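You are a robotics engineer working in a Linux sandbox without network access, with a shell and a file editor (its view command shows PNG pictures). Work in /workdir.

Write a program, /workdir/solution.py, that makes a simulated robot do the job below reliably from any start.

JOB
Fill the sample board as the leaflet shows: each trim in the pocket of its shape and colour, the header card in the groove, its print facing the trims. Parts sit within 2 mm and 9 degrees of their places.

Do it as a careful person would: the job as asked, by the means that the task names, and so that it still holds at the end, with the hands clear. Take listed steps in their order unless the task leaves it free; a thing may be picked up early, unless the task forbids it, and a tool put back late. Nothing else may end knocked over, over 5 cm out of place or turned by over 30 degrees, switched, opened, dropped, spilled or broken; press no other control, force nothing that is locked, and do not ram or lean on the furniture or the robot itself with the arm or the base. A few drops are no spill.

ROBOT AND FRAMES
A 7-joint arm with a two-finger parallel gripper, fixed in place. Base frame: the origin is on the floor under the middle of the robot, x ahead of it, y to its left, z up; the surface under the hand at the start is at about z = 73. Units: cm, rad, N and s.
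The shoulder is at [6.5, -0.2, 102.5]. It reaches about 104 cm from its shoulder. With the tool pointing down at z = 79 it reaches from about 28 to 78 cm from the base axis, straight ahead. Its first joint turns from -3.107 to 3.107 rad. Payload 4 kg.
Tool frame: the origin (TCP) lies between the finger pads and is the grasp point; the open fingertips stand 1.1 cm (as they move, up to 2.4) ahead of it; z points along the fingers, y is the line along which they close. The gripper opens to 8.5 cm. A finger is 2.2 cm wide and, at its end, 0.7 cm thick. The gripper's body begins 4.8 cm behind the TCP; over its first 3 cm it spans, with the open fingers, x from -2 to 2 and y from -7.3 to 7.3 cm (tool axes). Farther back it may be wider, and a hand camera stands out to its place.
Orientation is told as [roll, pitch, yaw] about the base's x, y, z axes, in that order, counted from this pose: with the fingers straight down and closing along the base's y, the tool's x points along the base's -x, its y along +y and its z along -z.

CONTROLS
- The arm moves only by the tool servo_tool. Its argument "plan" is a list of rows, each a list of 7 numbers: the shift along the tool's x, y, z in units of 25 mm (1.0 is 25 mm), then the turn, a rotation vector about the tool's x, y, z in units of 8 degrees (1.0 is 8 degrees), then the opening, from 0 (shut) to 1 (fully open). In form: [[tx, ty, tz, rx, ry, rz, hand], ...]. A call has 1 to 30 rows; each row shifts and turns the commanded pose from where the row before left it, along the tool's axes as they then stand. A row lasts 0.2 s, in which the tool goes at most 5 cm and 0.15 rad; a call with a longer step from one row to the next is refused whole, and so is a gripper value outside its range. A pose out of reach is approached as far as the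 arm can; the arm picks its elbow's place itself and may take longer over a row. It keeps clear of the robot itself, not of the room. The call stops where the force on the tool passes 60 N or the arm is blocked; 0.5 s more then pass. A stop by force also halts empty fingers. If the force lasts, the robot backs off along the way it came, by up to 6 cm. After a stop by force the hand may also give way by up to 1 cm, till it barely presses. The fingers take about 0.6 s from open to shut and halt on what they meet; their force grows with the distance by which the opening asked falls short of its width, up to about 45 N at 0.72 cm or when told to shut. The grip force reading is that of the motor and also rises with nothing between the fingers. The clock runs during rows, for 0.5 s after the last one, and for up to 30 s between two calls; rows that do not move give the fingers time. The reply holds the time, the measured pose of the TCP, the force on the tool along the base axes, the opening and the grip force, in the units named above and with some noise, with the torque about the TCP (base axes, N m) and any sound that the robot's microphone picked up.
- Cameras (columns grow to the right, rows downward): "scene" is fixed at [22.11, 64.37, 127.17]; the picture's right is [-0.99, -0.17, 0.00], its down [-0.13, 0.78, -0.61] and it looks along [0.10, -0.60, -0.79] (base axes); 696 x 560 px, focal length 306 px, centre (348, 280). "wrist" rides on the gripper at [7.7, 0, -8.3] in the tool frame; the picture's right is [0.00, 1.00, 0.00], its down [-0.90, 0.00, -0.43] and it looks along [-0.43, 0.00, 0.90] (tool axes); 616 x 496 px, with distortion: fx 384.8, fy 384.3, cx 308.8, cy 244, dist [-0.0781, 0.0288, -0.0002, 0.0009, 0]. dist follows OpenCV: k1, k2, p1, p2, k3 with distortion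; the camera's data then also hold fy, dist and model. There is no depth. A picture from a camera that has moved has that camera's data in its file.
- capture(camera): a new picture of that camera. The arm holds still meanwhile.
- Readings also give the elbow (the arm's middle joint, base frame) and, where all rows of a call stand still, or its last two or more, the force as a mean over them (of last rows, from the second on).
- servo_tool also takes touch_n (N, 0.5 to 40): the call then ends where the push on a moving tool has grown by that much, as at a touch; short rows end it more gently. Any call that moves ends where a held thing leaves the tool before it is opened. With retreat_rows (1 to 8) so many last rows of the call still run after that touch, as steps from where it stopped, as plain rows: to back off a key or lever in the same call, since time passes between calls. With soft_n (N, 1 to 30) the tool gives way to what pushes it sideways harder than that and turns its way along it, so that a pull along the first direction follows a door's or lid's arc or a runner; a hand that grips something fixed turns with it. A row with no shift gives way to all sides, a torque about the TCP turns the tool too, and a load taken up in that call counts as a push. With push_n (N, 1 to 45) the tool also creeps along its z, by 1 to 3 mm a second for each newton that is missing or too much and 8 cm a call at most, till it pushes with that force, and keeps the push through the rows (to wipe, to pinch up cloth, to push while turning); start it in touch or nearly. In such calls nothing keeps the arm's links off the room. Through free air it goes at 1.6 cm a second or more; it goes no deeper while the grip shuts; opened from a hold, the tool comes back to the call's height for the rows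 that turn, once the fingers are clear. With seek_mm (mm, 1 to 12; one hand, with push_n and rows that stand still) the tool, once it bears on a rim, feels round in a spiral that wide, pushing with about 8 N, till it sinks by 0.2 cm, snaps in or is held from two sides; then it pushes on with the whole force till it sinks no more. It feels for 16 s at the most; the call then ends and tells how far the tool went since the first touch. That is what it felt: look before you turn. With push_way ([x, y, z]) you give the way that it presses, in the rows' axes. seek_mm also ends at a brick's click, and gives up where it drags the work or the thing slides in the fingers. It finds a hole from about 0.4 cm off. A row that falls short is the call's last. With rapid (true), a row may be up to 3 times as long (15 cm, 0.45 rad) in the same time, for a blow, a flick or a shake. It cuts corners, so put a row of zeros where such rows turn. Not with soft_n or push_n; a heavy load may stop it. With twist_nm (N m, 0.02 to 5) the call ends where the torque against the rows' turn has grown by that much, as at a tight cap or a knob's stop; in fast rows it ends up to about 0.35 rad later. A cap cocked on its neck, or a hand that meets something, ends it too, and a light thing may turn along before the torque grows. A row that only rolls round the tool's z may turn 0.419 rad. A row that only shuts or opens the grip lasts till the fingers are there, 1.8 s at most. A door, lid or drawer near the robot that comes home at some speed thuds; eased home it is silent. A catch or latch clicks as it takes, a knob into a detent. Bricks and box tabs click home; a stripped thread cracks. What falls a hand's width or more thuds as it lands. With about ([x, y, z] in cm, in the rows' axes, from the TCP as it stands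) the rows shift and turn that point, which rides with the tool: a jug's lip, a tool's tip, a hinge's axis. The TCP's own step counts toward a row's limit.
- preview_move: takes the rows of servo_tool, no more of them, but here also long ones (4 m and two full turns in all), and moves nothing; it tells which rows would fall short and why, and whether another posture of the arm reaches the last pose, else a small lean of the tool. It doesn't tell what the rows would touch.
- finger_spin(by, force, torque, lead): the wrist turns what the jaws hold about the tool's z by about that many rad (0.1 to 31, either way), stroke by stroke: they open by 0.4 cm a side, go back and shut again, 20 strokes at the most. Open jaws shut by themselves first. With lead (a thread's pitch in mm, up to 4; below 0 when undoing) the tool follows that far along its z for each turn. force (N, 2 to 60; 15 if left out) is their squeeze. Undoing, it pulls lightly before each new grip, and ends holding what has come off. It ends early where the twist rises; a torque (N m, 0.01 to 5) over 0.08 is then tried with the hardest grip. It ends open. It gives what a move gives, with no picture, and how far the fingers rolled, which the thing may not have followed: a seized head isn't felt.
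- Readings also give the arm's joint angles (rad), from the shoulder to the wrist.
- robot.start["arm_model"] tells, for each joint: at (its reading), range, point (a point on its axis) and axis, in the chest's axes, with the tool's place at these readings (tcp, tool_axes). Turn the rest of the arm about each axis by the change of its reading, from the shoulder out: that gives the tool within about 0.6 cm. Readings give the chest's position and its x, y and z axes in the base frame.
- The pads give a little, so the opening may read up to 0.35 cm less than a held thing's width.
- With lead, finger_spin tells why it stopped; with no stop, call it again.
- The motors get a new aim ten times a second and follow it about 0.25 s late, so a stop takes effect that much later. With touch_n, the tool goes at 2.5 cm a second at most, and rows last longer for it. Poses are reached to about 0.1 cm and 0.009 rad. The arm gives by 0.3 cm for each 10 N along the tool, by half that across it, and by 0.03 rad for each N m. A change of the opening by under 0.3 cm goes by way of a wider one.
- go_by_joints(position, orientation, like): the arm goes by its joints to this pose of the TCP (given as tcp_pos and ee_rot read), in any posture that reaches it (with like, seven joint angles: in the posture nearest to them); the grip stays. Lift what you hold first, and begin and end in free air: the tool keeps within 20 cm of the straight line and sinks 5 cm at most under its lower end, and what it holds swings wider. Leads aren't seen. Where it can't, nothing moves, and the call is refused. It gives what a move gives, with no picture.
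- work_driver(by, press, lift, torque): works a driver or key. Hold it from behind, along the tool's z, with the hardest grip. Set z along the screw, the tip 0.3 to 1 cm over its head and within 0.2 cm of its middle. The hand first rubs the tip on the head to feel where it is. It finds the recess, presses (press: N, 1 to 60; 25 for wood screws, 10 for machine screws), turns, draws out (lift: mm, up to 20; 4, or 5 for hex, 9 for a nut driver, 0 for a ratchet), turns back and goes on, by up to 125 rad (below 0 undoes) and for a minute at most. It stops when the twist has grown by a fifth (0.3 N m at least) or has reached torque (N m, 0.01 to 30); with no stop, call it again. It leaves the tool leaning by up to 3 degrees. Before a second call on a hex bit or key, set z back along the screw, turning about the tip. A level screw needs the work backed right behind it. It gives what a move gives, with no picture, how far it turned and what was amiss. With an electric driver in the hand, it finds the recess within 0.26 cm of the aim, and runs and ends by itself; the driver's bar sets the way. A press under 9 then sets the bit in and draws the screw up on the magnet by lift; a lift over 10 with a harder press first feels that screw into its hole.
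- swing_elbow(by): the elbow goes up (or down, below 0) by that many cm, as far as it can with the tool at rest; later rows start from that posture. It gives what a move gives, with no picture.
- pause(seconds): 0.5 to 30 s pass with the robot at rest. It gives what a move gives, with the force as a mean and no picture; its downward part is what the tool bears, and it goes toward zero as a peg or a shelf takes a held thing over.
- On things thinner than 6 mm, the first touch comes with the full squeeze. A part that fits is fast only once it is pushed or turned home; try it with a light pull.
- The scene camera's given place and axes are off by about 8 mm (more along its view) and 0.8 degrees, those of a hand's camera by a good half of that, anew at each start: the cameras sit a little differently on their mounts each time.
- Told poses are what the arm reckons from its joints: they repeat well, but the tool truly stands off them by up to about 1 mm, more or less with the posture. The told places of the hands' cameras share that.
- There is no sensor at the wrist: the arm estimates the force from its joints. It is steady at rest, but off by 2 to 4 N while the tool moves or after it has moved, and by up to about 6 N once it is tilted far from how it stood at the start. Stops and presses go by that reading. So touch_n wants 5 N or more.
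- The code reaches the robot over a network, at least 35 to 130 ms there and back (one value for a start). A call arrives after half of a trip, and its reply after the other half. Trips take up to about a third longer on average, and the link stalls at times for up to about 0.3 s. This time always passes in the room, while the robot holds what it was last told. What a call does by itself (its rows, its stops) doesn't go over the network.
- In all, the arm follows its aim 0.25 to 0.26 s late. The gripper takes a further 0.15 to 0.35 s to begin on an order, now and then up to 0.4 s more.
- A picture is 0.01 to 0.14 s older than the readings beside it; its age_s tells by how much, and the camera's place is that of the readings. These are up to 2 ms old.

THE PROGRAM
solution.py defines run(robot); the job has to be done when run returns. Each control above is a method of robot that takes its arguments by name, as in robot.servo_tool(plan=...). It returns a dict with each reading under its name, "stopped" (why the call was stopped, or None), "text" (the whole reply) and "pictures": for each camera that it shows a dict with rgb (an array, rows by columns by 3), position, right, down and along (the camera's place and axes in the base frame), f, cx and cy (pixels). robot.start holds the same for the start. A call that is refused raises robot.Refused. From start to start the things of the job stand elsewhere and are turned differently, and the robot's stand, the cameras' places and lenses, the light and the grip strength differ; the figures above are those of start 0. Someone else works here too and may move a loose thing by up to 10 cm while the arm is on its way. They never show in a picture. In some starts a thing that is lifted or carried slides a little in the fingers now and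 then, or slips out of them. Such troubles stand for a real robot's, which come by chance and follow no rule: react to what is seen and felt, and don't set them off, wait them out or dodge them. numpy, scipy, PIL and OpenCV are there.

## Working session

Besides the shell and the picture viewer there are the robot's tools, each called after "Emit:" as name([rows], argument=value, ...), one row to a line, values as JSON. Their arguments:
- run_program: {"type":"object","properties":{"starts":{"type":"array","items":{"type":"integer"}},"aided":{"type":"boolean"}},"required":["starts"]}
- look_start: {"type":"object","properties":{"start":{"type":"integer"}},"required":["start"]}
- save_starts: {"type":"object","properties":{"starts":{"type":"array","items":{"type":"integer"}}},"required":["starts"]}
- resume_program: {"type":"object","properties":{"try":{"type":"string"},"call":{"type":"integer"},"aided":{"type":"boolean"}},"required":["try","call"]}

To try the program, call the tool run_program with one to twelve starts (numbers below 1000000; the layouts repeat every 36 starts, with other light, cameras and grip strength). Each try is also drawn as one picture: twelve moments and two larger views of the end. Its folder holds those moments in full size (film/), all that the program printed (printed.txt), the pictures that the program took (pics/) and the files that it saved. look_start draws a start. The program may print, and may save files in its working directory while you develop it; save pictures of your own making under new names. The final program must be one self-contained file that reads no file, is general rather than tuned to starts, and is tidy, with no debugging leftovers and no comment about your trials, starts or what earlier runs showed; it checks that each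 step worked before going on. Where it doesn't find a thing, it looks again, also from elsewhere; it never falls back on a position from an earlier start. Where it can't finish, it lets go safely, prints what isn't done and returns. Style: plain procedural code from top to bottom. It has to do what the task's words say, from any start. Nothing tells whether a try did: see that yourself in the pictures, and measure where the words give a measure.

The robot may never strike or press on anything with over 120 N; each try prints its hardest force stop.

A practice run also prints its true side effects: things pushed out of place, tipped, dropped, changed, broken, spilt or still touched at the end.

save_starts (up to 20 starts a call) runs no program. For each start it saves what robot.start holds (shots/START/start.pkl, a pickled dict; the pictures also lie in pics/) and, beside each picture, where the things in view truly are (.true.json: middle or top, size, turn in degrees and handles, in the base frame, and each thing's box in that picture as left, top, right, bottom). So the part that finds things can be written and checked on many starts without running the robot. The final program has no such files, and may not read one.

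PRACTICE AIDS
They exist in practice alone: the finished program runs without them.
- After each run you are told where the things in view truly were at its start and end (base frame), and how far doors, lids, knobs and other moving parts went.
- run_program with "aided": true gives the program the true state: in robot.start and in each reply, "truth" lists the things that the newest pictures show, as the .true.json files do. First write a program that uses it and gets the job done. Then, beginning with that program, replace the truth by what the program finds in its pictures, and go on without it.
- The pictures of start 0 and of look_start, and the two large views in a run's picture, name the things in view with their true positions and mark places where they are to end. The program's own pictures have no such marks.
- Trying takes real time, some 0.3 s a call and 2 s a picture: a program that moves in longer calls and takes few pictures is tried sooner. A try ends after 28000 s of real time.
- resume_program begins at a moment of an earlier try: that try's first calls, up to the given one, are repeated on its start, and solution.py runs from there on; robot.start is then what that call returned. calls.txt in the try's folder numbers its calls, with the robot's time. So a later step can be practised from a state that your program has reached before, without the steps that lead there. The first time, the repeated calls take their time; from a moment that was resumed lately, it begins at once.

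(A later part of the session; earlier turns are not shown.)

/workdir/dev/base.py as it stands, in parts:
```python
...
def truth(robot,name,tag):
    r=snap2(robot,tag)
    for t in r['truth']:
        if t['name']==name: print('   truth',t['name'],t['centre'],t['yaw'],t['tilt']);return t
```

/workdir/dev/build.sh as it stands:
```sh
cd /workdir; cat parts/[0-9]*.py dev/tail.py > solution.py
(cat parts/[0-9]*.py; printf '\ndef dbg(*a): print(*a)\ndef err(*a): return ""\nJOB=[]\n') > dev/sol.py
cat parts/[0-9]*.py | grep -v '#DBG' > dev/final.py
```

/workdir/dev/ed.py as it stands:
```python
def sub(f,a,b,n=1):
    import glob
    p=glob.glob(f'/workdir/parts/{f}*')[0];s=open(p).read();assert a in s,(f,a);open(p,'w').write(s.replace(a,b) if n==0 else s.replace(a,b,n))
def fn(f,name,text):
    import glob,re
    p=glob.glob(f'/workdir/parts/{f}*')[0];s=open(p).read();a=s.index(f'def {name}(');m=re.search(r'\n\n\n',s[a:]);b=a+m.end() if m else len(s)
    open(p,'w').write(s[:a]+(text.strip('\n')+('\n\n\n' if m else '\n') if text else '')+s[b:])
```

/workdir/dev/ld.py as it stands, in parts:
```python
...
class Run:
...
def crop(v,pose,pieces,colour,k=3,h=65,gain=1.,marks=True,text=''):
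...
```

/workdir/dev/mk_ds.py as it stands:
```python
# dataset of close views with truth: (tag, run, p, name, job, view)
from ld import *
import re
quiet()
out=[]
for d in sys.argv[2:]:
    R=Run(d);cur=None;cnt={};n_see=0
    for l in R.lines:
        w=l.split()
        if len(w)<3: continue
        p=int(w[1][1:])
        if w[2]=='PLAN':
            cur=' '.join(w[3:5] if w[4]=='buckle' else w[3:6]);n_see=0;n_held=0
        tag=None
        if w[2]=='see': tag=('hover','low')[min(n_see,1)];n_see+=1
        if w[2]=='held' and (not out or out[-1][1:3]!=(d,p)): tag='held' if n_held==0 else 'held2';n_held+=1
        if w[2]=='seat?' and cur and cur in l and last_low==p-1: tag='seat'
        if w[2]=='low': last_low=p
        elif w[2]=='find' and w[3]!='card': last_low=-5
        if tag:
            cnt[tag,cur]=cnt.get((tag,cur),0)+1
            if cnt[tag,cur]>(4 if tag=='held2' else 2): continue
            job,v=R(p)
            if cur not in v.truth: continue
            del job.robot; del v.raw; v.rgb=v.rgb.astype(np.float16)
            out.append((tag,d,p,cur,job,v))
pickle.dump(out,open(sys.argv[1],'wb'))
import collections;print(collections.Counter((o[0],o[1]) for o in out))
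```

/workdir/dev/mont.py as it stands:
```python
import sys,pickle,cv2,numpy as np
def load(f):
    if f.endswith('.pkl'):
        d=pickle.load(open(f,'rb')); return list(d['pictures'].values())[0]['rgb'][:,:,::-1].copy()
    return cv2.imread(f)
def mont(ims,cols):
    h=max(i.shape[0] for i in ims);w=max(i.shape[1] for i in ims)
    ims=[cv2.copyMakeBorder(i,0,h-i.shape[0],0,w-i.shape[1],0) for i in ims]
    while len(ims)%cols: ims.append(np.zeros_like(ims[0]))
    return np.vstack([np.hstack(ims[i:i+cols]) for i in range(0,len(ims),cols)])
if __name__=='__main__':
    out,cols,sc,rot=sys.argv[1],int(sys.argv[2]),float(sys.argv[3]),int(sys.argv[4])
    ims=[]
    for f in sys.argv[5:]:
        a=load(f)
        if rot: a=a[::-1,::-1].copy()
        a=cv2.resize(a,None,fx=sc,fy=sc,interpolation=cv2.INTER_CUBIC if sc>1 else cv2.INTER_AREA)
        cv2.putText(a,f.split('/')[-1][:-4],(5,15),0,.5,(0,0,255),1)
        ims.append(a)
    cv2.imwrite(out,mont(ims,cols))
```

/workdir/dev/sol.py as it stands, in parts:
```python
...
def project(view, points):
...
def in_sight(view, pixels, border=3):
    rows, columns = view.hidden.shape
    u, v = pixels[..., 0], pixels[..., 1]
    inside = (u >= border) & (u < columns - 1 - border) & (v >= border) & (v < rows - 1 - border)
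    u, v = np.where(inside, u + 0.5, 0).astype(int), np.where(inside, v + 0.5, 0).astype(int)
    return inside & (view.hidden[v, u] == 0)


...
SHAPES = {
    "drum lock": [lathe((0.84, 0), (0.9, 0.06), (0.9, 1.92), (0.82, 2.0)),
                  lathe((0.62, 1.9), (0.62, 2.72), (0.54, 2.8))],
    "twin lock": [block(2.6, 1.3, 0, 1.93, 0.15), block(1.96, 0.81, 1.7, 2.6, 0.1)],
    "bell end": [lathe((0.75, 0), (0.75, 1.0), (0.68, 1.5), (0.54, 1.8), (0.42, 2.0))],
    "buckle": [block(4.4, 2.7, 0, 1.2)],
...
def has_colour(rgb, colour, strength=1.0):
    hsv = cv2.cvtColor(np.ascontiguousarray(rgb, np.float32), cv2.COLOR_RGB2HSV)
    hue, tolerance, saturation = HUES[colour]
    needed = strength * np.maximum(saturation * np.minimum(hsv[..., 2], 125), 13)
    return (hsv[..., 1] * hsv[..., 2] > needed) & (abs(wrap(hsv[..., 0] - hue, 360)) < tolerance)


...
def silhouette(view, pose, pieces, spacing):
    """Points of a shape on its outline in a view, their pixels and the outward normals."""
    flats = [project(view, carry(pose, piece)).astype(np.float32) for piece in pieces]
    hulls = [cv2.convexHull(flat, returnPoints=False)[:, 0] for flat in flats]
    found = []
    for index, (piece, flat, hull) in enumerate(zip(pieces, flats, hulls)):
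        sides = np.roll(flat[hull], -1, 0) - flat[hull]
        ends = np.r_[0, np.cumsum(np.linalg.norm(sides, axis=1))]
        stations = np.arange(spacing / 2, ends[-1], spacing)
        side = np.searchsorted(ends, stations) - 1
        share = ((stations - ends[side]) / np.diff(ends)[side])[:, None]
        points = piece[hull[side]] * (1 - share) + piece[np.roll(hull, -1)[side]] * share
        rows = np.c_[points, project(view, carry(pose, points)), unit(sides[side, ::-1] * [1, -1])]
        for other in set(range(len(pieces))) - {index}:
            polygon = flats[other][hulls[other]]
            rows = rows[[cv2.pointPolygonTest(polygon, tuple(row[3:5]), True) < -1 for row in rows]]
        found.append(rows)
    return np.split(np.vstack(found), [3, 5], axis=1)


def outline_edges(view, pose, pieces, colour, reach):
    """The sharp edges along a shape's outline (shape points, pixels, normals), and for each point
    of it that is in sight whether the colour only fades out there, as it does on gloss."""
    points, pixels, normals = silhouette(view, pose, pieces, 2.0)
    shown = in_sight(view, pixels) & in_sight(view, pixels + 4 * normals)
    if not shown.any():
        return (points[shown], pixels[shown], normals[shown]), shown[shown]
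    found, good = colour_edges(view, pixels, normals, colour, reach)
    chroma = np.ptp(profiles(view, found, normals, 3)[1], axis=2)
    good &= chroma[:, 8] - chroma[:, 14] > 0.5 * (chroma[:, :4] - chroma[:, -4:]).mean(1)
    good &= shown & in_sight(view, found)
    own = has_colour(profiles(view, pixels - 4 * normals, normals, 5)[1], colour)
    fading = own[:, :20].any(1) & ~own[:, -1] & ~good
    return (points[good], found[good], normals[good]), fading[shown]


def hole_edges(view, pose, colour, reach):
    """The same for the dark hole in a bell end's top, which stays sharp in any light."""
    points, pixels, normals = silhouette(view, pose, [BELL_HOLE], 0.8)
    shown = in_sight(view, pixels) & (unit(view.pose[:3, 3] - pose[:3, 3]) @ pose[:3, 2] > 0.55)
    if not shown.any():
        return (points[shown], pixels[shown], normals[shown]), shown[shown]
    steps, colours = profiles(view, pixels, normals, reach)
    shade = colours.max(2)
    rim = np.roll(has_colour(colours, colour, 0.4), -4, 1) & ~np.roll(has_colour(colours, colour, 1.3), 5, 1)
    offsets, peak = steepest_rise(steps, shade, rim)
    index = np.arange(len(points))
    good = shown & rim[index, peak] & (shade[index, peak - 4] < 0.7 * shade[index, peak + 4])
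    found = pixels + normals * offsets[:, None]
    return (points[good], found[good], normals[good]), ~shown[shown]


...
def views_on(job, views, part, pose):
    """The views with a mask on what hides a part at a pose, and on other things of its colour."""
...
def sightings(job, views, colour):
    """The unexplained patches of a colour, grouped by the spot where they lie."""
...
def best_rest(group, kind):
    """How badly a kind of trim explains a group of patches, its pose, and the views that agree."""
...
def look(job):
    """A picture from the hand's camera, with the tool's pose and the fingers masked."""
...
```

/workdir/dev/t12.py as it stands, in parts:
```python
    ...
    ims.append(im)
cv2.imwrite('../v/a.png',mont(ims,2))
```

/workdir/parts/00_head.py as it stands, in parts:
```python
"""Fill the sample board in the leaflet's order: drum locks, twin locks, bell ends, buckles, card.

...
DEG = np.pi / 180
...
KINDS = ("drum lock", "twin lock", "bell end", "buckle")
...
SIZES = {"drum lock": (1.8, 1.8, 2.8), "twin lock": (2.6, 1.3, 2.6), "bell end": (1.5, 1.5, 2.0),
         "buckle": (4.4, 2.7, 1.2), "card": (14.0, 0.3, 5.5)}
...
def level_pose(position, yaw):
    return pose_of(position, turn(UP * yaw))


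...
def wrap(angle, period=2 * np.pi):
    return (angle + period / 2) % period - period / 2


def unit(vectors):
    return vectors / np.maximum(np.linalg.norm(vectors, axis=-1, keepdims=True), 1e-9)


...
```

```bash
cd /workdir/dev && grep -e '^c1[67][0-9] ' -e '^c2[012][0-9] ' ../runs/010_start9/dbg.txt | grep -v 'STOP.*changed' | sed 's/  */ /g' | cut -c1-130 | sed -n 6,40p; grep -e '^c2[34][0-9] .*spot' -e '^c2[12][0-9] .*spot' -e 'spot green buckle' ../runs/010_start3/dbg.txt; cat > t15.py <<'E'
from ld import *
ims=[]
for a in sys.argv[1:]:
    d,p,n=a.split(':');R=Run(d);job,v=R(int(p));n=n.replace('_',' ');q=job.P[n];t=v.truth[n]
    off=np.r_[(job.board[:3,3]-next(x['centre'] for i in R.cap[1:] for x in R.L[i][2]['truth'] if x['name']=='sample board'))[:2]*0,job.board[2,3]-74.8]
    pose=level_pose(np.array(t['centre'])-[0,0,SIZES[q.kind][2]/2]+off,t['yaw']*DEG)
    ims.append(crop(views_on(job,[v],q,pose)[0],pose,SHAPES[q.kind],q.colour,k=2,h=80,gain=1.4,text=a[4:]))
cv2.imwrite('../v/a.png',mont(ims,4))
E
python t15.py 010_start9:54:blue_twin_lock 010_start9:55:blue_twin_lock 010_start9:59:blue_twin_lock 010_start3:130:green_twin_lock 010_start9:64:red_bell_end 010_start9:65:red_bell_end 010_start14:62:red_bell_end 010_start14:70:green_bell_end 010_start14:105:yellow_bell_end 010_start14:21:yellow_drum_lock 010_start7:116:green_buckle 010_start9:75:yellow_bell_end
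```

```text
c169 p53 board ([-0.029 0.009 0.002] 0.063)
c169 p53 seat? green twin lock 0.854 [-0.007 -0.006] 0.610
c169 p53 PLAN blue twin lock 320.700 [19.209 16.969 -1.786] 1.000 (True 2.781 2.600 20.000)
c171 p54 see 0.790 [-0.224 -0.017] 0.368 err [-0.22 -0.09 -0.03] tilt 0
c174 p55 see 0.626 [-0.087 -0.048] 0.741 err [-0.31 -0.14 -0.03] tilt 0
c175 p55 closed 2.590 [-1.3, -0.2, -0.4]
c177 p56 held 0.530 0.001 0.959 err [-0.23 -0.24 -0.08] tilt 1
c177 p56 board ([0.001 0.003 0.013] 0.009)
c202 p62 board ([ 0.039 -0.002 0.044] 0.084)
c202 p62 seat? blue twin lock 0.750 [-0.131 0.029] 0.599
c202 p62 seat? blue twin lock 0.768 [0.321 0.071] 0.123
c202 p62 seat? blue twin lock 0.961 [-0.023 0.007] 0.178
c202 p62 PLAN red bell end 384.400 [ -1.032 -18.423 -1.846] 1.000 (True 1.414 1.500 0.000)
c204 p63 see 0.897 [-0.006 0.031] 0.000 err [ 0.03 0.01 -0.03] tilt 0
c207 p64 see 0.557 [0.025 0.025] 0.000 err [ 0.06 0.04 -0.03] tilt 0
c208 p64 closed 1.400 [0.8, 0.3, 1.6]
c210 p65 held 0.176 -0.033 0.823 err [ 0. 0.02 -0.06] tilt 0
c210 p65 board ([-0.055 0.003 -0.043] -0.010)
c213 p65 sunk [ 0.034 0.022 -0.033] [-1.9, 0.9, 3.1]
c216 p66 board ([ 0.004 -0.014 -0.006] 0.035)
c216 p66 seat? red bell end 0.876 [-0.025 0.024] 0.000
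c222 p69 spot yellow bell end 1 -1.442 0.964 [26.346 33.682 73.368] 1.000 True
c228 p72 seat? yellow bell end 0.000 [0. 0.] 0.000
c228 p72 seat? yellow bell end 0.000 [0. 0.] 0.000
c228 p72 seat? yellow bell end 0.000 [0. 0.] 0.000
c228 p72 inspect [0.975 0.9 0.899 0.975 0.903 0.905] [0. 0. 1.] err [ 0.11 0.03 -0.03] tilt 0
c228 p72 PLAN yellow bell end 427.500 [-19.298 -9.644 -1.398] 1.000 (True 3.572 1.500 10.000)Traceback (most recent call last):
  File "/workdir/dev/t15.py", line 5, in <module>
    off=np.r_[(job.board[:3,3]-next(x['centre'] for i in R.cap[1:] for x in R.L[i][2]['truth'] if x['name']=='sample board'))[:2]*0,job.board[2,3]-74.8]
                               ~~~~^^^^^^^^^^^^^^^^^^^^^^^^^^^^^^^^^^^^^^^^^^^^^^^^^^^^^^^^^^^^^^^^^^^^^^^^^^^^^^^^^^^^^^^^^
StopIteration
```

View /workdir/v/a.png

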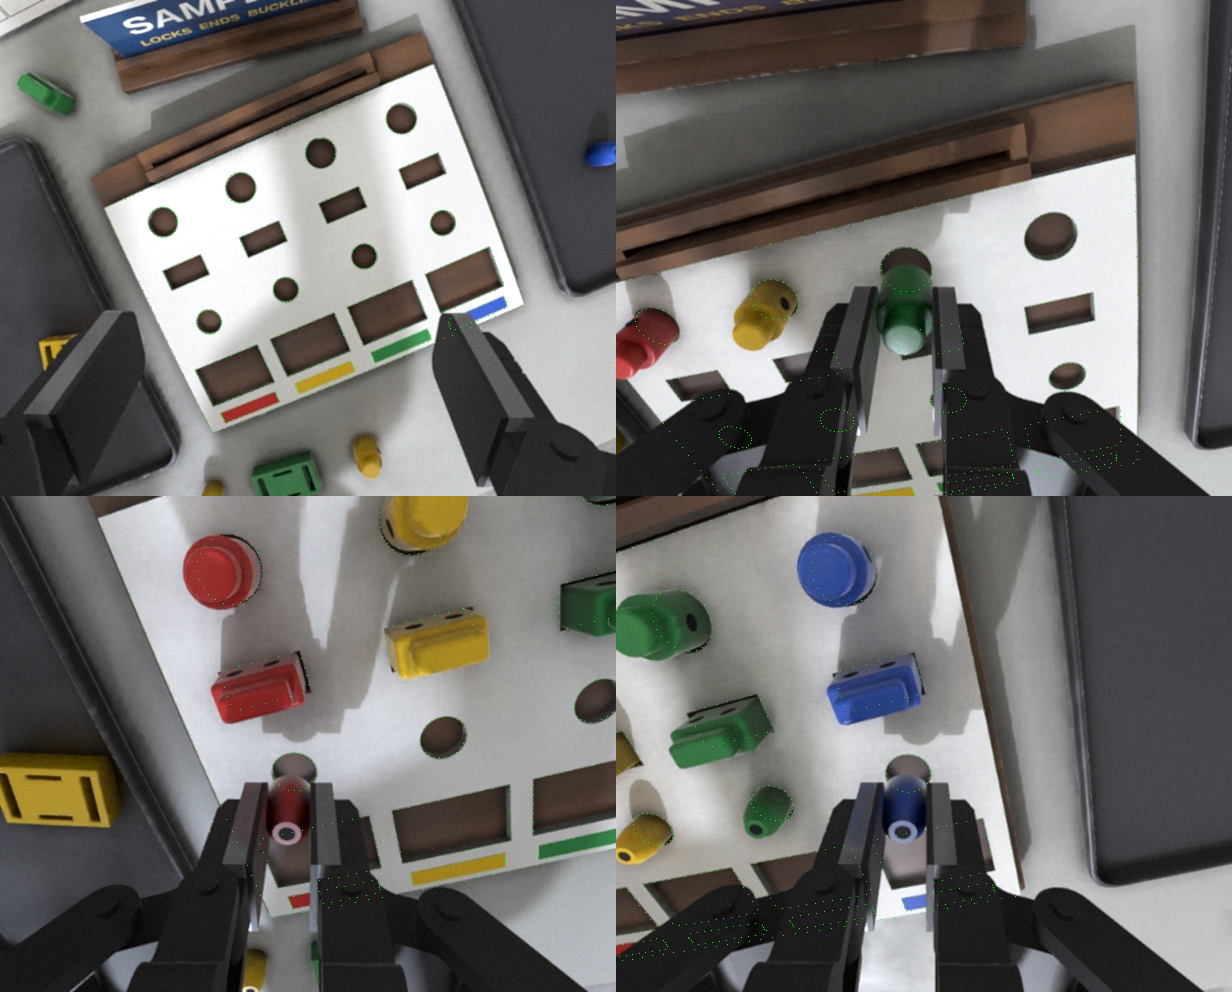

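```bash
cd /workdir/dev && sed -i 's/^    off=np.r_.*/    off=np.r_[0,0,job.board[2,3]-74.8]/' t15.py && rm ../v/a.png; python t15.py 010_start9:54:blue_twin_lock 010_start9:55:blue_twin_lock 010_start9:59:blue_twin_lock 010_start3:130:green_twin_lock 010_start9:64:red_bell_end 010_start9:65:red_bell_end 010_start14:62:red_bell_end 010_start14:70:green_bell_end 010_start14:105:yellow_bell_end 010_start14:21:yellow_drum_lock 010_start7:116:green_buckle 010_start9:75:yellow_bell_end
```

```text
(no output)
```

View /workdir/v/a.png

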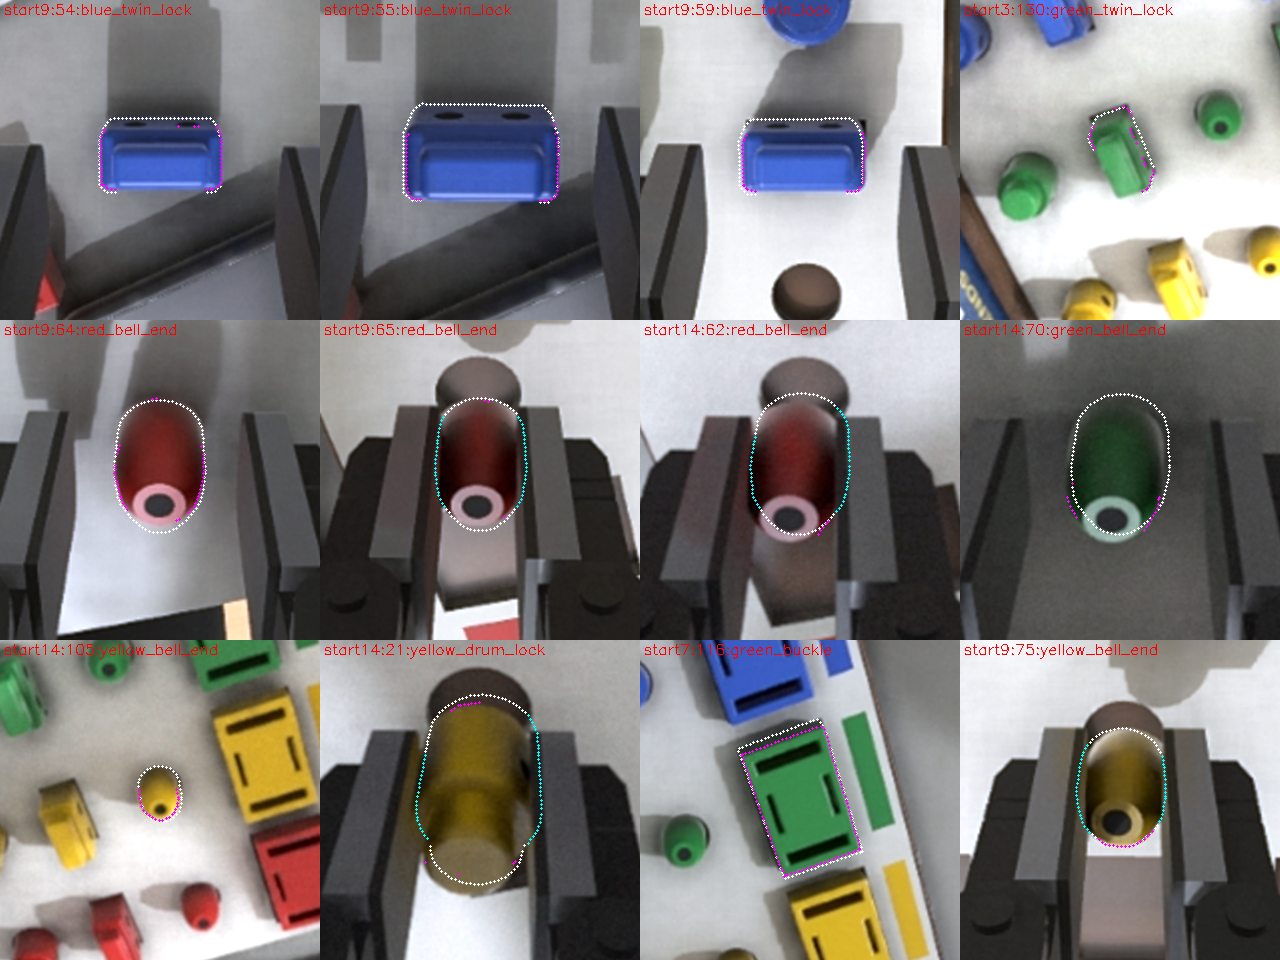

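```bash
cd /workdir/dev && python - <<'E'
from ed import *
sub('30','True) < -1 for row','True) <= 0 for row')
sub('30','''(abs(wrap(hsv[..., 0] - hue, 360)) < tolerance)''','''(abs(wrap(hsv[..., 0] - hue, 360)) < tolerance / strength)''')
sub('30','''    shown = in_sight(view, pixels) & in_sight(view, pixels + 4 * normals)
    if not shown.any():''','''    shown = in_sight(view, pixels) & in_sight(view, pixels + 4 * normals)
    shown &= ~grazing(view, pixels, normals)
    if not shown.any():''')
sub('30','''def outline_edges(''','''def grazing(view, pixels, normals):
    """Which outline points lie at the foot of a wall seen so steeply that it mirrors the ground."""
    outward = np.c_[normals, ((view.centre - pixels) / view.focal * normals).sum(1)]
    rise = unit(outward) @ view.pose[2, :3]
    return (-0.45 < rise) & (rise < -0.05)


def outline_edges(''')
sub('30','''    shade = colours.max(2)
    rim = np.roll(has_colour(colours, colour, 0.4), -4, 1) & ~np.roll(has_colour(colours, colour, 1.3), 5, 1)
''','''    shade, chroma = colours.max(2), np.ptp(colours, axis=2)
    rim = np.roll(chroma * has_colour(colours, colour, 0.3), -4, 1) > 1.5 * np.roll(chroma, 5, 1)
''')
E
sh build.sh; python mk_ds.py ds10.pkl 010_start9 010_start3; python t7.py ds9.pkl ds10.pkl; cat > t16.py <<'E'
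from ld import *
R=Run(sys.argv[1]);n=sys.argv[2].replace('_',' ');J=R(15)[0];q=J.P[n];V=[];ims=[]
for x in J.parts[:-1]: x.pose=None
for p in range(2,15):
    job,v=R(p);job.mount=J.mount;w=look(job);V.append(w);w.p=p
    if n in v.truth: t=v.truth[n]
for g in sightings(J,V,q.colour):
    print(g.spot,[v.p for v in g.views],{k:best_rest(g,k)[0].round(1) for k in KINDS},[m[q.kind][0].min().round(1) for m in g.matches])
pose=level_pose(np.array(t['centre'])-[0,0,SIZES[q.kind][2]/2],t['yaw']*DEG);print(t)
for v in V:
    if in_sight(v,project(v,pose[:3,3])):
        ims.append(crop(v,pose,SHAPES[q.kind],q.colour,k=2.5,h=50,marks=False,text=str(v.p)));w=SimpleNamespace(**vars(v));w.rgb=v.rgb*.4+150*has_colour(cv2.GaussianBlur(v.rgb,(0,0),.7),q.colour)[...,None];ims.append(crop(w,pose,SHAPES[q.kind],q.colour,k=2.5,h=50,marks=False))
cv2.imwrite(sys.argv[3],mont(ims[:8],4))
E
python t16.py 010_start3 green_buckle ../v/a.png; python t16.py 010_start9 yellow_bell_end ../v/b.png; grep 'spot yellow' ../runs/010_start9/dbg.txt
```

```text
Counter({('hover', '010_start9'): 18, ('low', '010_start9'): 17, ('hover', '010_start3'): 17, ('held', '010_start9'): 16, ('low', '010_start3'): 16, ('held', '010_start3'): 16, ('held2', '010_start9'): 1})
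009_start3 47 low green twin lock [ 0.01  0.01 -0.    0.07] 0.03 [0. 0. 0. 0.]
009_start3 53 low green twin lock [-0.05  0.02  0.05  0.01] -0.04 [0. 0. 0. 0.]
009_start3 135 seat red buckle [-0.18 -0.18 -0.18 -0.18] 0.02 [0.94 0.94 0.94 0.94]
010_start9 74 low yellow bell end [-0.05  0.03 -0.05  0.02] -0.04 [0. 0. 0. 0.]
('bell end', 'hover') 19 mean [-0.   -0.    0.97] sd [0.03 0.03 0.02]
('bell end', 'low') 19 mean [-0.02 -0.01  0.8 ] sd [0.04 0.03 0.2 ]
('bell end', 'seat') 7 mean [-0.01 -0.02  0.96] sd [0.02 0.04 0.01]
('buckle', 'hover') 16 mean [-0.03 -0.01  0.99] sd [0.04 0.04 0.01]
('buckle', 'low') 16 mean [-0.02 -0.01  0.98] sd [0.03 0.03 0.02]
('buckle', 'seat') 5 mean [-0.05  0.01  0.98] sd [0.07 0.02 0.02]
('drum lock', 'hover') 18 mean [-0.01  0.01  0.96] sd [0.03 0.04 0.04]
('drum lock', 'low') 15 mean [-0.02 -0.01  0.84] sd [0.04 0.04 0.08]
('drum lock', 'seat') 8 mean [-0.01 -0.    0.93] sd [0.03 0.02 0.02]
('twin lock', 'hover') 18 mean [-0.01 -0.    0.99] sd [0.02 0.03 0.01]
('twin lock', 'low') 17 mean [-0.01 -0.01  0.84] sd [0.03 0.04 0.31]
('twin lock', 'seat') 8 mean [-0.02 -0.    0.96] sd [0.04 0.03 0.07]
[29.42 -5.1  73.93] [5, 7, 14] {'drum lock': -4.6, 'twin lock': 0.2, 'bell end': -0.1, 'buckle': 1.2} [18.0, 12.5, 18.1]
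[37.54 29.36 73.93] [8] {'drum lock': 0.4, 'twin lock': 0.3, 'bell end': 0.5, 'buckle': 0.0} [2.4]
[52.75 25.33 73.93] [8, 9, 10] {'drum lock': -0.2, 'twin lock': -3.7, 'bell end': 0.4, 'buckle': 0.8} [13.5, 7.1, 11.2]
[66.21 22.82 73.93] [9, 10] {'drum lock': 0.1, 'twin lock': 0.4, 'bell end': -2.5, 'buckle': 0.9} [22.6, 15.5]
[77.23 19.47 73.93] [11] {'drum lock': 0.2, 'twin lock': 0.3, 'bell end': 0.1, 'buckle': 0.6} [34.5]
{'name': 'green buckle', 'centre': [37.5, 29.3, 73.6], 'size': [4.4, 2.7, 1.2], 'yaw': -100.0, 'tilt': 0, 'foot_top_z': [73.0, 74.2]}
[41.69 44.59 74.37] [2, 4, 7, 8, 9, 10] {'drum lock': -8.0, 'twin lock': 0.4, 'bell end': 0.1, 'buckle': 2.2} [6.0, 4.8, 4.5, 3.4, 1.8, 1.4]
[39.94 15.71 73.97] [2, 3, 4, 5, 6, 7] {'drum lock': 0.0, 'twin lock': -8.9, 'bell end': 0.8, 'buckle': 1.7} [5.9, 8.7, 7.2, 8.8, 7.9, 3.0]
[26.43 33.59 74.37] [7, 8, 9] {'drum lock': 0.1, 'twin lock': 0.4, 'bell end': -2.6, 'buckle': 1.3} [0.6, 2.1, 0.6]
[35.1  63.63 73.97] [9, 10] {'drum lock': 0.8, 'twin lock': 0.6, 'bell end': 1.0, 'buckle': -0.8} [24.1, 22.8]
{'name': 'yellow bell end', 'centre': [26.3, 33.7, 74.4], 'size': [1.5, 1.5, 2.0], 'yaw': 125.0, 'tilt': 0, 'foot_top_z': [73.4, 75.4]}
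c33 p14 spot yellow drum lock 6 -7.966 0.940 [41.781 44.216 73.368] 1.000 True
c33 p14 spot yellow twin lock 6 -8.854 0.892 [40.031 15.781 72.968] 1.000 True
c33 p14 spot yellow bell end 2 -2.627 0.489 [26.308 33.738 73.368] 1.000 True
c33 p14 spot yellow buckle 1 -0.781 0.922 [35.082 63.822 72.968] 1.000 True
c155 p49 spot yellow bell end 1 -1.276 0.000 [26.348 33.651 73.368] 1.000 True
c157 p50 spot yellow bell end 1 -1.118 0.000 [26.342 33.647 73.368] 1.000 True
c222 p69 spot yellow bell end 1 -1.442 0.964 [26.346 33.682 73.368] 1.000 True
```

```bash
cd /workdir && wc -l parts/*.py && cat parts/00_head.py parts/10_camera.py parts/20_board.py
```

```text
  108 parts/00_head.py
   93 parts/10_camera.py
  149 parts/20_board.py
  203 parts/30_trims.py
  171 parts/40_room.py
  135 parts/50_arm.py
  249 parts/60_plan.py
  115 parts/70_survey.py
  261 parts/80_act.py
   38 parts/90_run.py
 1522 total
"""Fill the sample board in the leaflet's order: drum locks, twin locks, bell ends, buckles, card.

Lengths are in cm and angles in rad. A pose is a 4 x 4 matrix. The board's frame lies in the
middle of its face, x along the rows and y toward the groove. A part's frame lies in the middle
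of its foot, z toward its top.
"""
from functools import lru_cache
from itertools import product
from types import SimpleNamespace

import cv2
import numpy as np
from scipy.optimize import least_squares, linear_sum_assignment
from scipy.spatial.transform import Rotation

DEG = np.pi / 180
UP = np.array([0.0, 0.0, 1.0])
COMPASS = np.array([[np.cos(a), np.sin(a)] for a in np.arange(24) * np.pi / 12])

# The robot.
TOOL_DOWN = np.diag([-1.0, 1.0, -1.0])
CAMERA_MOUNT = np.array([[0, -0.90269, -0.43029, 7.7], [1, 0, 0, 0],
                         [0, -0.43029, 0.90269, -8.3], [0, 0, 0, 1]])
FULL_OPENING = 8.53
ROUGH_TABLE_Z = 73.0

# The board: each kind's row, and the length and width of its pockets.
COLOURS = ("red", "yellow", "green", "blue")
KINDS = ("drum lock", "twin lock", "bell end", "buckle")
ROUND = ("drum lock", "bell end")
COLUMN_X = (-8.1, -2.7, 2.7, 8.1)
POCKETS = {"drum lock": (5.0, 1.9, 1.9), "twin lock": (1.5, 2.7, 1.4),
           "bell end": (-2.0, 1.6, 1.6), "buckle": (-6.0, 4.5, 2.8)}
STRIPE = (-8.4, 4.0, 0.8)
FACE = (-0.9, 22.4, 16.4)
FACE_HEIGHT = 1.8
POCKET_DEPTH = 0.4
GROOVE_Y = 8.4
GROOVE_DEPTH = 1.0
TRAY_FLOOR = 0.4
HOLDER_FLOOR = 0.8

# The parts.
SIZES = {"drum lock": (1.8, 1.8, 2.8), "twin lock": (2.6, 1.3, 2.6), "bell end": (1.5, 1.5, 2.0),
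         "buckle": (4.4, 2.7, 1.2), "card": (14.0, 0.3, 5.5)}


# ---------------------------------------------------------------- geometry

def turn(vector):
    return cv2.Rodrigues(np.asarray(vector, float))[0]


def turn_vector(rotation):
    return Rotation.from_matrix(rotation).as_rotvec()


def pose_of(position=(0, 0, 0), rotation=np.eye(3)):
    pose = np.eye(4)
    pose[:3, :3] = rotation
    pose[:3, 3] = position
    return pose


def level_pose(position, yaw):
    return pose_of(position, turn(UP * yaw))


def inverse(pose):
    return pose_of(-pose[:3, :3].T @ pose[:3, 3], pose[:3, :3].T)


def shifted(pose, by):
    return pose_of(pose[:3, 3] + by, pose[:3, :3])


def nudged(pose, by):
    """A pose shifted along and turned about its own axes."""
    return pose @ pose_of(by[:3], turn(by[3:6]))


def carry(pose, points):
    return np.asarray(points, float) @ pose[:3, :3].T + pose[:3, 3]


def heading(vector):
    return np.arctan2(vector[1], vector[0])


def wrap(angle, period=2 * np.pi):
    return (angle + period / 2) % period - period / 2


def unit(vectors):
    return vectors / np.maximum(np.linalg.norm(vectors, axis=-1, keepdims=True), 1e-9)


def apart(a, b):
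    """Distance and angle between two poses."""
    return (np.linalg.norm(a[:3, 3] - b[:3, 3]),
            np.linalg.norm(turn_vector(a[:3, :3].T @ b[:3, :3])))


def grid(xs, ys, z=0.0):
    x, y = np.meshgrid(xs, ys)
    return np.stack([x, y, np.full(x.shape, float(z))], -1)


# ---------------------------------------------------------------- cameras

def told_pose(picture):
    axes = np.array([picture["right"], picture["down"], picture["along"]], float).T
    return pose_of(picture["position"], Rotation.from_matrix(axes).as_matrix())


def make_view(picture, pose):
    """A picture with its camera's lens and pose, and a mask for what is hidden in it."""
    rgb = np.asarray(picture["rgb"]).astype(np.float32)
    return SimpleNamespace(
        rgb=balanced(rgb), pose=pose, hidden=np.zeros(rgb.shape[:2], np.uint8),
        focal=np.array([picture["f"], picture.get("fy", picture["f"])], float),
        centre=np.array([picture["cx"], picture["cy"]], float) - 0.5,
        dist=np.array(picture.get("dist", np.zeros(5)), float))


def balanced(rgb):
    """The picture without its colour cast, judged from its pale parts."""
    pixels = rgb[::4, ::4].reshape(-1, 3)
    high, low = pixels.max(1), pixels.min(1)
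    pale = pixels[(high > 50) & (high < 250) & (low > 0.62 * high)]
    if len(pale) < 200:
        return rgb
    return rgb / np.median(pale / pale.mean(1, keepdims=True), axis=0)


def project(view, points):
    local = (points - view.pose[:3, 3]) @ view.pose[:3, :3]
    depth = np.maximum(local[..., 2], 0.1)
    x, y = local[..., 0] / depth, local[..., 1] / depth
    k1, k2, p1, p2, k3 = view.dist
    r2 = np.minimum(x * x + y * y, 2.0)
    gain = 1 + r2 * (k1 + r2 * (k2 + r2 * k3)) + 2 * np.clip(p1 * y + p2 * x, -0.1, 0.1)
    return np.stack([x * gain + p2 * r2, y * gain + p1 * r2], -1) * view.focal + view.centre


def rays(view, pixels):
    flat = ((np.asarray(pixels, float) - view.centre) / view.focal).reshape(-1, 1, 2)
    flat = cv2.undistortPoints(flat, np.eye(3), view.dist).reshape(-1, 2)
    return np.c_[flat, np.ones(len(flat))] @ view.pose[:3, :3].T


def at_height(view, pixels, z):
    ways = rays(view, pixels)
    lengths = (z - view.pose[2, 3]) / np.minimum(ways[:, 2], -1e-3)
    return view.pose[:3, 3] + ways * lengths[:, None]


def in_sight(view, pixels, border=3):
    rows, columns = view.hidden.shape
    u, v = pixels[..., 0], pixels[..., 1]
    inside = (u >= border) & (u < columns - 1 - border) & (v >= border) & (v < rows - 1 - border)
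    u, v = np.where(inside, u + 0.5, 0).astype(int), np.where(inside, v + 0.5, 0).astype(int)
    return inside & (view.hidden[v, u] == 0)


def sample(image, pixels):
    pixels = np.clip(pixels, -10, 4000).astype(np.float32)
    return cv2.remap(image, pixels[..., 0], pixels[..., 1], cv2.INTER_LINEAR,
                     borderMode=cv2.BORDER_REPLICATE)


def profiles(view, pixels, normals, reach):
    """Colours along each normal, every half pixel."""
    steps = np.arange(-reach - 2.5, reach + 2.6, 0.5)
    return steps, sample(view.rgb, pixels[:, None] + steps[None, :, None] * normals[:, None])


def steepest_rise(steps, values, allowed=True):
    """Where each profile rises most, to a fraction of a pixel, and the index of that place."""
    slope = np.zeros_like(values)
    slope[:, 1:-1] = values[:, 2:] - values[:, :-2]
    peak = 5 + (slope * allowed)[:, 5:-5].argmax(1)
    near = peak[:, None] + np.arange(-3, 4)
    weights = np.take_along_axis(slope, near, 1)
    weights = np.maximum(weights - 0.3 * weights[:, 3:4], 1e-6)
    return (steps[near] * weights).sum(1) / weights.sum(1), peak


def mask_of(view, shapes):
    """The pixels that convex shapes cover, with a small border."""
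    mask = np.zeros_like(view.hidden)
    for corners in shapes:
        outline = cv2.convexHull(np.clip(project(view, corners), -3000, 3000).astype(np.float32))
        cv2.fillConvexPoly(mask, np.round(outline * 16).astype(np.int32), 1, shift=4)
    return cv2.dilate(mask, np.ones((5, 5)))


def hiding(view, shapes):
    return SimpleNamespace(**{**vars(view), "hidden": view.hidden | mask_of(view, shapes)})


# ---------------------------------------------------------------- seeing the board

def board_pattern(points):
    """1 where the board's face is white and 0 in its pockets and stripes and round it."""
    x, y = points[..., 0], points[..., 1]
    white = (abs(x) < FACE[1] / 2) & (abs(y - FACE[0]) < FACE[2] / 2)
    off = abs(abs(abs(x) - 5.4) - 2.7)
    for kind, (row, length, width) in [*POCKETS.items(), ("stripe", STRIPE)]:
        if kind in ROUND:
            white &= np.hypot(off, y - row) > length / 2
        else:
            white &= (off > length / 2) | (abs(y - row) > width / 2)
    return white.astype(np.float32)


def detail(image):
    return cv2.GaussianBlur(image, (0, 0), 0.9) - cv2.GaussianBlur(image, (0, 0), 3.0)


def spot_board(view, face_z, middle=(50.0, 0.0), span=(45.0, 75.0), yaws=range(0, 360, 4)):
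    """The best match of the board's pattern in a view: its score and the rough pose."""
    cell = 0.4
    ground = grid(np.arange(-span[0], span[0], cell) + middle[0],
                  np.arange(-span[1], span[1], cell) + middle[1], face_z)
    pixels = project(view, ground)
    seen = cv2.erode(in_sight(view, pixels).astype(np.uint8), np.ones((5, 5)))
    flat = detail(np.log(sample(view.rgb.min(2), pixels) + 15)) * seen
    flat += 0.03 * (np.indices(flat.shape).sum(0) % 2).astype(np.float32)
    half = 36
    patch = grid(np.arange(-half, half + 1) * cell, np.arange(-half, half + 1) * cell)

    def match(yaw):
        local = patch @ turn(UP * yaw)
        inner = (abs(local[..., 0]) < 11) & (abs(local[..., 1]) < 9)
        scores = cv2.matchTemplate(flat, detail(board_pattern(local)) * inner, cv2.TM_CCORR_NORMED)
        _, score, _, (column, row) = cv2.minMaxLoc(scores)
        return score, yaw, row + half, column + half

    best = max(match(yaw * DEG) for yaw in yaws)
    score, yaw, row, column = max(match(best[1] + step * DEG) for step in range(-2, 3))
    return score, level_pose(ground[row, column], yaw)


def rectangle_rim(x, y, length, width, spacing, outward=1):
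    """Rows of a point on a rectangle's rim and the way from there to the white side."""
    rows = []
    for way, depth, side in (((1, 0, 0), length, width), ((0, 1, 0), width, length)):
        for way in (np.array(way), -np.array(way)):
            reach = side / 2 - min(0.25, side / 4)
            for along in np.linspace(-reach, reach, max(int(side / spacing), 4)):
                point = [x, y, 0] + way * depth / 2 + np.cross(UP, way) * along
                rows.append(np.r_[point, way * outward])
    return np.array(rows)


def board_rims():
    """The rims of the pockets, the stripes and the white face itself."""
    rims = [rectangle_rim(0, *FACE, 0.6, outward=-1)]
    for x in COLUMN_X:
        for kind, (y, length, width) in [*POCKETS.items(), ("stripe", STRIPE)]:
            if kind in ROUND:
                ways = np.c_[COMPASS, np.zeros(len(COMPASS))]
                rims.append(np.c_[[x, y, 0] + ways * length / 2, ways])
            else:
                rims.append(rectangle_rim(x, y, length, width, 0.4))
    return np.vstack(rims)


BOARD_RIMS = board_rims()


def white_edges(view, pose, rims, reach):
    """The rim points that show in a view: the points, their pixels and the edge normals."""
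    points, ways = rims[:, :3], rims[:, 3:]
    pixels = project(view, carry(pose, points))
    along = project(view, carry(pose, points + 0.01 * np.cross(UP, ways))) - pixels
    normals = unit(along[:, ::-1] * [-1, 1])
    steps, colours = profiles(view, pixels, normals, reach)
    paleness = colours.min(2)
    offsets, peak = steepest_rise(steps, paleness)
    pixels = pixels + normals * offsets[:, None]
    index = np.arange(len(points))
    dark, light = paleness[index, peak - 4], paleness[index, peak + 4]
    good = (dark < 0.7 * light) & (light > 0.75 * colours[index, peak + 5].max(1)) & (light > 50)
    good &= in_sight(view, pixels) & in_sight(view, pixels + normals * 3)
    return points[good], pixels[good], normals[good]


def edge_misses(view, pose, edges):
    points, pixels, normals = edges
    return ((project(view, carry(pose, points)) - pixels) * normals).sum(1)


def fit_rims(view, pose, rims=BOARD_RIMS, reaches=(8, 4, 2)):
    """A level thing's pose refined on its white rims, or None if they don't agree with it."""
    start, change = pose, np.zeros(5)

    def moved(x):
        return start @ level_pose(x[:3], x[3] / 10)

    for reach in reaches:
        edges = white_edges(view, pose, rims, reach)
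        if len(edges[0]) < 40:
            return None
        change = least_squares(
            lambda x: np.r_[edge_misses(view, moved(x), edges) + x[4], x * [1, 1, 3, 1, 2]],
            change, loss="cauchy", f_scale=reach / 5).x
        pose = moved(change)
    agree = abs(edge_misses(view, pose, edges) + change[4]) < 0.7
    spread = np.linalg.eigvalsh(edges[2][agree].T @ edges[2][agree])[0]
    expected = in_sight(view, project(view, carry(pose, rims[:, :3]))).sum()
    return pose if agree.sum() > 0.6 * expected and spread > 2.5 else None


def camera_over_board(view, guess):
    """The camera's pose in the board's frame, from that view alone, or None."""
    board = fit_rims(view, guess)
    if board is None:
        return None
    for reach in (3, 2):
        edges = white_edges(view, board, BOARD_RIMS, reach)
        change = least_squares(lambda x: edge_misses(view, nudged(board, x), edges) + x[6],
                               np.zeros(7), loss="cauchy", f_scale=reach / 5).x
        board = nudged(board, change)
    return inverse(board) @ view.pose


def calibrate(sights, board):
    """From pairs of the tool's pose and the camera's pose over the board: the camera's pose on
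    the hand, the board's pose at its given height, and the misfit."""
    def misses(x):
        mount, pose = nudged(CAMERA_MOUNT, x), nudged(board, x[6:] * (1, 1, 0, 1, 1, 1))
        errors = [inverse(tool) @ pose @ camera @ inverse(mount) for tool, camera in sights]
        return np.concatenate([np.r_[error[:3, 3], 30 * turn_vector(error[:3, :3])] for error in errors])

    best = least_squares(lambda x: np.r_[misses(x), 0.01 * x], np.zeros(12)).x
    pose = board @ level_pose((*best[6:8], 0), best[11])
    return nudged(CAMERA_MOUNT, best), pose, abs(misses(best)).max()


def column_colours(views, board):
    """The colour of each column, read from its stripe."""
    spots = carry(board, grid(COLUMN_X, [STRIPE[0]]))
    votes = sum(np.vstack([has_colour(sample(view.rgb, project(view, spots)), colour)
                           & in_sight(view, project(view, spots)) for colour in COLOURS])
                for view in views)
    return [COLOURS[index] for index in linear_sum_assignment(-votes.T)[1]]
```

```bash
cd /workdir && cat parts/70_survey.py
```

```text
# ---------------------------------------------------------------- looking round

SURVEY = ((0, -12), (-24, -12), (-24, 3), (-24, 18), (0, 17), (22, 18), (22, 3), (22, -12))
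OUTSKIRTS = ((0, 0), (42, -14), (42, 22), (10, 20), (-10, 20), (-42, 18), (-42, -12))


def assume_board(job, board):
    """Take a pose for the board, and keep clear of where things may stand round it."""
    job.board, job.table_z = board, board[2, 3] - FACE_HEIGHT
    job.fixtures = {name: board @ pose_of((*side, -FACE_HEIGHT)) for name, (_, side, _) in FIXTURES.items()}


def find_board(job):
    """Find the board from high above, where the scene camera shows it or else along the table."""
    face_z, scene = ROUGH_TABLE_Z + FACE_HEIGHT, job.robot.start["pictures"]["scene"]
    assume_board(job, spot_board(make_view(scene, told_pose(scene)), face_z)[1])
    sweep = [np.r_[job.arm.shoulder[:2] + 48 * COMPASS[index], face_z] for index in (4, 2, 0, -2, -4)]
    for spot in [job.board[:3, 3]] + sweep:
        view = view_of(job, spot, 41)
        score, board = spot_board(view, face_z, spot[:2], (40, 40))
        dbg("find", score, board[:3, 3])  #DBG
        if score > 0.45 and fit_rims(view, board) is not None:
            assume_board(job, board)
            return True
    return False


def measure_board(job):
    """Feel the height of the board's face and calibrate the hand's camera on it. Gives the views."""
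    middle, side = job.board[:3, 3], 1 if job.reply["joint angles"][6] > 0 else -1
    yaw = heading(job.arm.shoulder - middle)
    views = [view_of(job, middle, distance, yaw + side * spin * DEG, pitch * DEG)
             for spin, pitch, distance in ((130, 0, 25), (60, 5, 23), (0, 20, 25), (-60, 0, 23), (-130, 5, 23))]
    near = round(heading(job.board[:, 0]) / DEG)
    guesses = [spot_board(view, middle[2], middle[:2], (22, 22), range(near - 8, near + 9, 4))[1]
               for view in views]
    job.mount, board, _ = calibrate(views, guesses, job.board)
    assume_board(job, board)
    job.opening = 0.0
    travel(job, hand_pose(carry(board, (0, -0.25, tip_reach(0) + 1.5)), lean_and_yaw(job.aim)[1]))
    set_opening(job, 0.0)
    rise = job.tool[2, 3] - tip_reach(0) - board[2, 3] if feel_down(job, 2.9) else 0.0
    dbg("face", rise, job.reply["contact_force"])  #DBG
    glide(job, shifted(job.aim, 6 * UP))
    job.mount, board, _ = calibrate(views, [board] * len(views), shifted(board, rise * UP))
    assume_board(job, board)
    return views


def survey(job):
    """Measure the board and find what stands and lies round it. True if the pictures agree."""
    near = measure_board(job)
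    wide = [view_of(job, carry(job.board, (*spot, -FACE_HEIGHT)), 33) for spot in SURVEY]
    job.mount, board, miss = calibrate(near + wide, [job.board] * len(near + wide), job.board)
    dbg("calib", job.mount[:3, 3], board[:3, 3], miss)  #DBG
    assume_board(job, board)
    job.columns = column_colours(near, board)
    for name, (shape, _, mix) in FIXTURES.items():
        job.fixtures[name] = fit_fixture(wide, job.fixtures[name], shape, mix)[0]
    card, contrast = fit_fixture(near + wide, board @ pose_of((0, 15, -1)), CARD_PRINT, PRINT_MIX)
    dbg("card", card[:3, 3], contrast, {n: (inverse(board) @ p)[:2, 3] for n, p in job.fixtures.items()})  #DBG
    job.parts[-1].pose = card if contrast > 0.3 else job.fixtures["holder"] @ pose_of(HOLDER_FLOOR * UP)
    job.fixtures["holder"] = shifted(job.parts[-1].pose, -HOLDER_FLOOR * UP)
    spot_trims(job, near + wide)
    return miss < 0.8


def how_it_lies(job, views, part, guess):
    """A trim's pose near a guess, level or askew on something, or None if the views don't show it."""
    starts = [guess] + [best_rest(group, part.kind)[1] for group in sightings(job, views, part.colour)
                        if np.linalg.norm(group.spot - guess[:3, 3]) < 6]
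    fits = []
    for start in starts:
        level = abs(wrap(np.arccos(np.clip(start[2, 2], -1, 1)), np.pi / 2)) < 0.01
        pose, share = fit_part(job, views, part, start, sliding(part.kind, start), reaches=(16, 8, 4, 2))
        fits.append((share + 0.08 * level, pose))
        for start in (start, pose):
            pose, share = fit_part(job, views, part, start, ANY_WAY, reaches=(12, 8, 5, 3, 2))
            fits.append((share, pose))
    share, pose = max(fits, key=lambda fit: fit[0])
    dbg("inspect", np.array([fit[0] for fit in fits]), pose[2, :3], err(part, pose))  #DBG
    return pose if share > 0.55 else None


def inspect(job, part, guess):
    """Look at a trim from three sides to tell where it is."""
    middle = middle_of(part.kind, guess)
    yaw = heading(job.arm.shoulder - middle)
    views = [view_of(job, middle, 20, yaw + spin * DEG, pitch * DEG)
             for spin, pitch in ((55, 0), (0, 45), (-55, 0))]
    part.pose, part.seated = guess, False
    if floor_under(job, middle) == job.board[2, 3]:
        follow_board(job, views[1])
    part.pose = None
    if not check_seat(job, views, part):
        part.pose = how_it_lies(job, views, part, guess)
        spot_trims(job, views)


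def search_for(job, part):
    """Look for a trim under the hand, then all over the table. True if it turns up."""
    spots = [carry(job.board, (*spot, -FACE_HEIGHT)) for spot in SURVEY + OUTSKIRTS]
    last = np.r_[job.tool[:2, 3], job.table_z]
    for spot in [last] + sorted(spots, key=lambda spot: np.linalg.norm(spot - last)):
        view = view_of(job, spot, 30)
        spot_trims(job, [view])
        guesses = [part.pose] if part.pose is not None else [
            best_rest(group, part.kind)[1] for group in sightings(job, [view], part.colour)]
        for guess in guesses[:2]:
            inspect(job, part, guess)
            if part.pose is not None:
                return True
    return False
```

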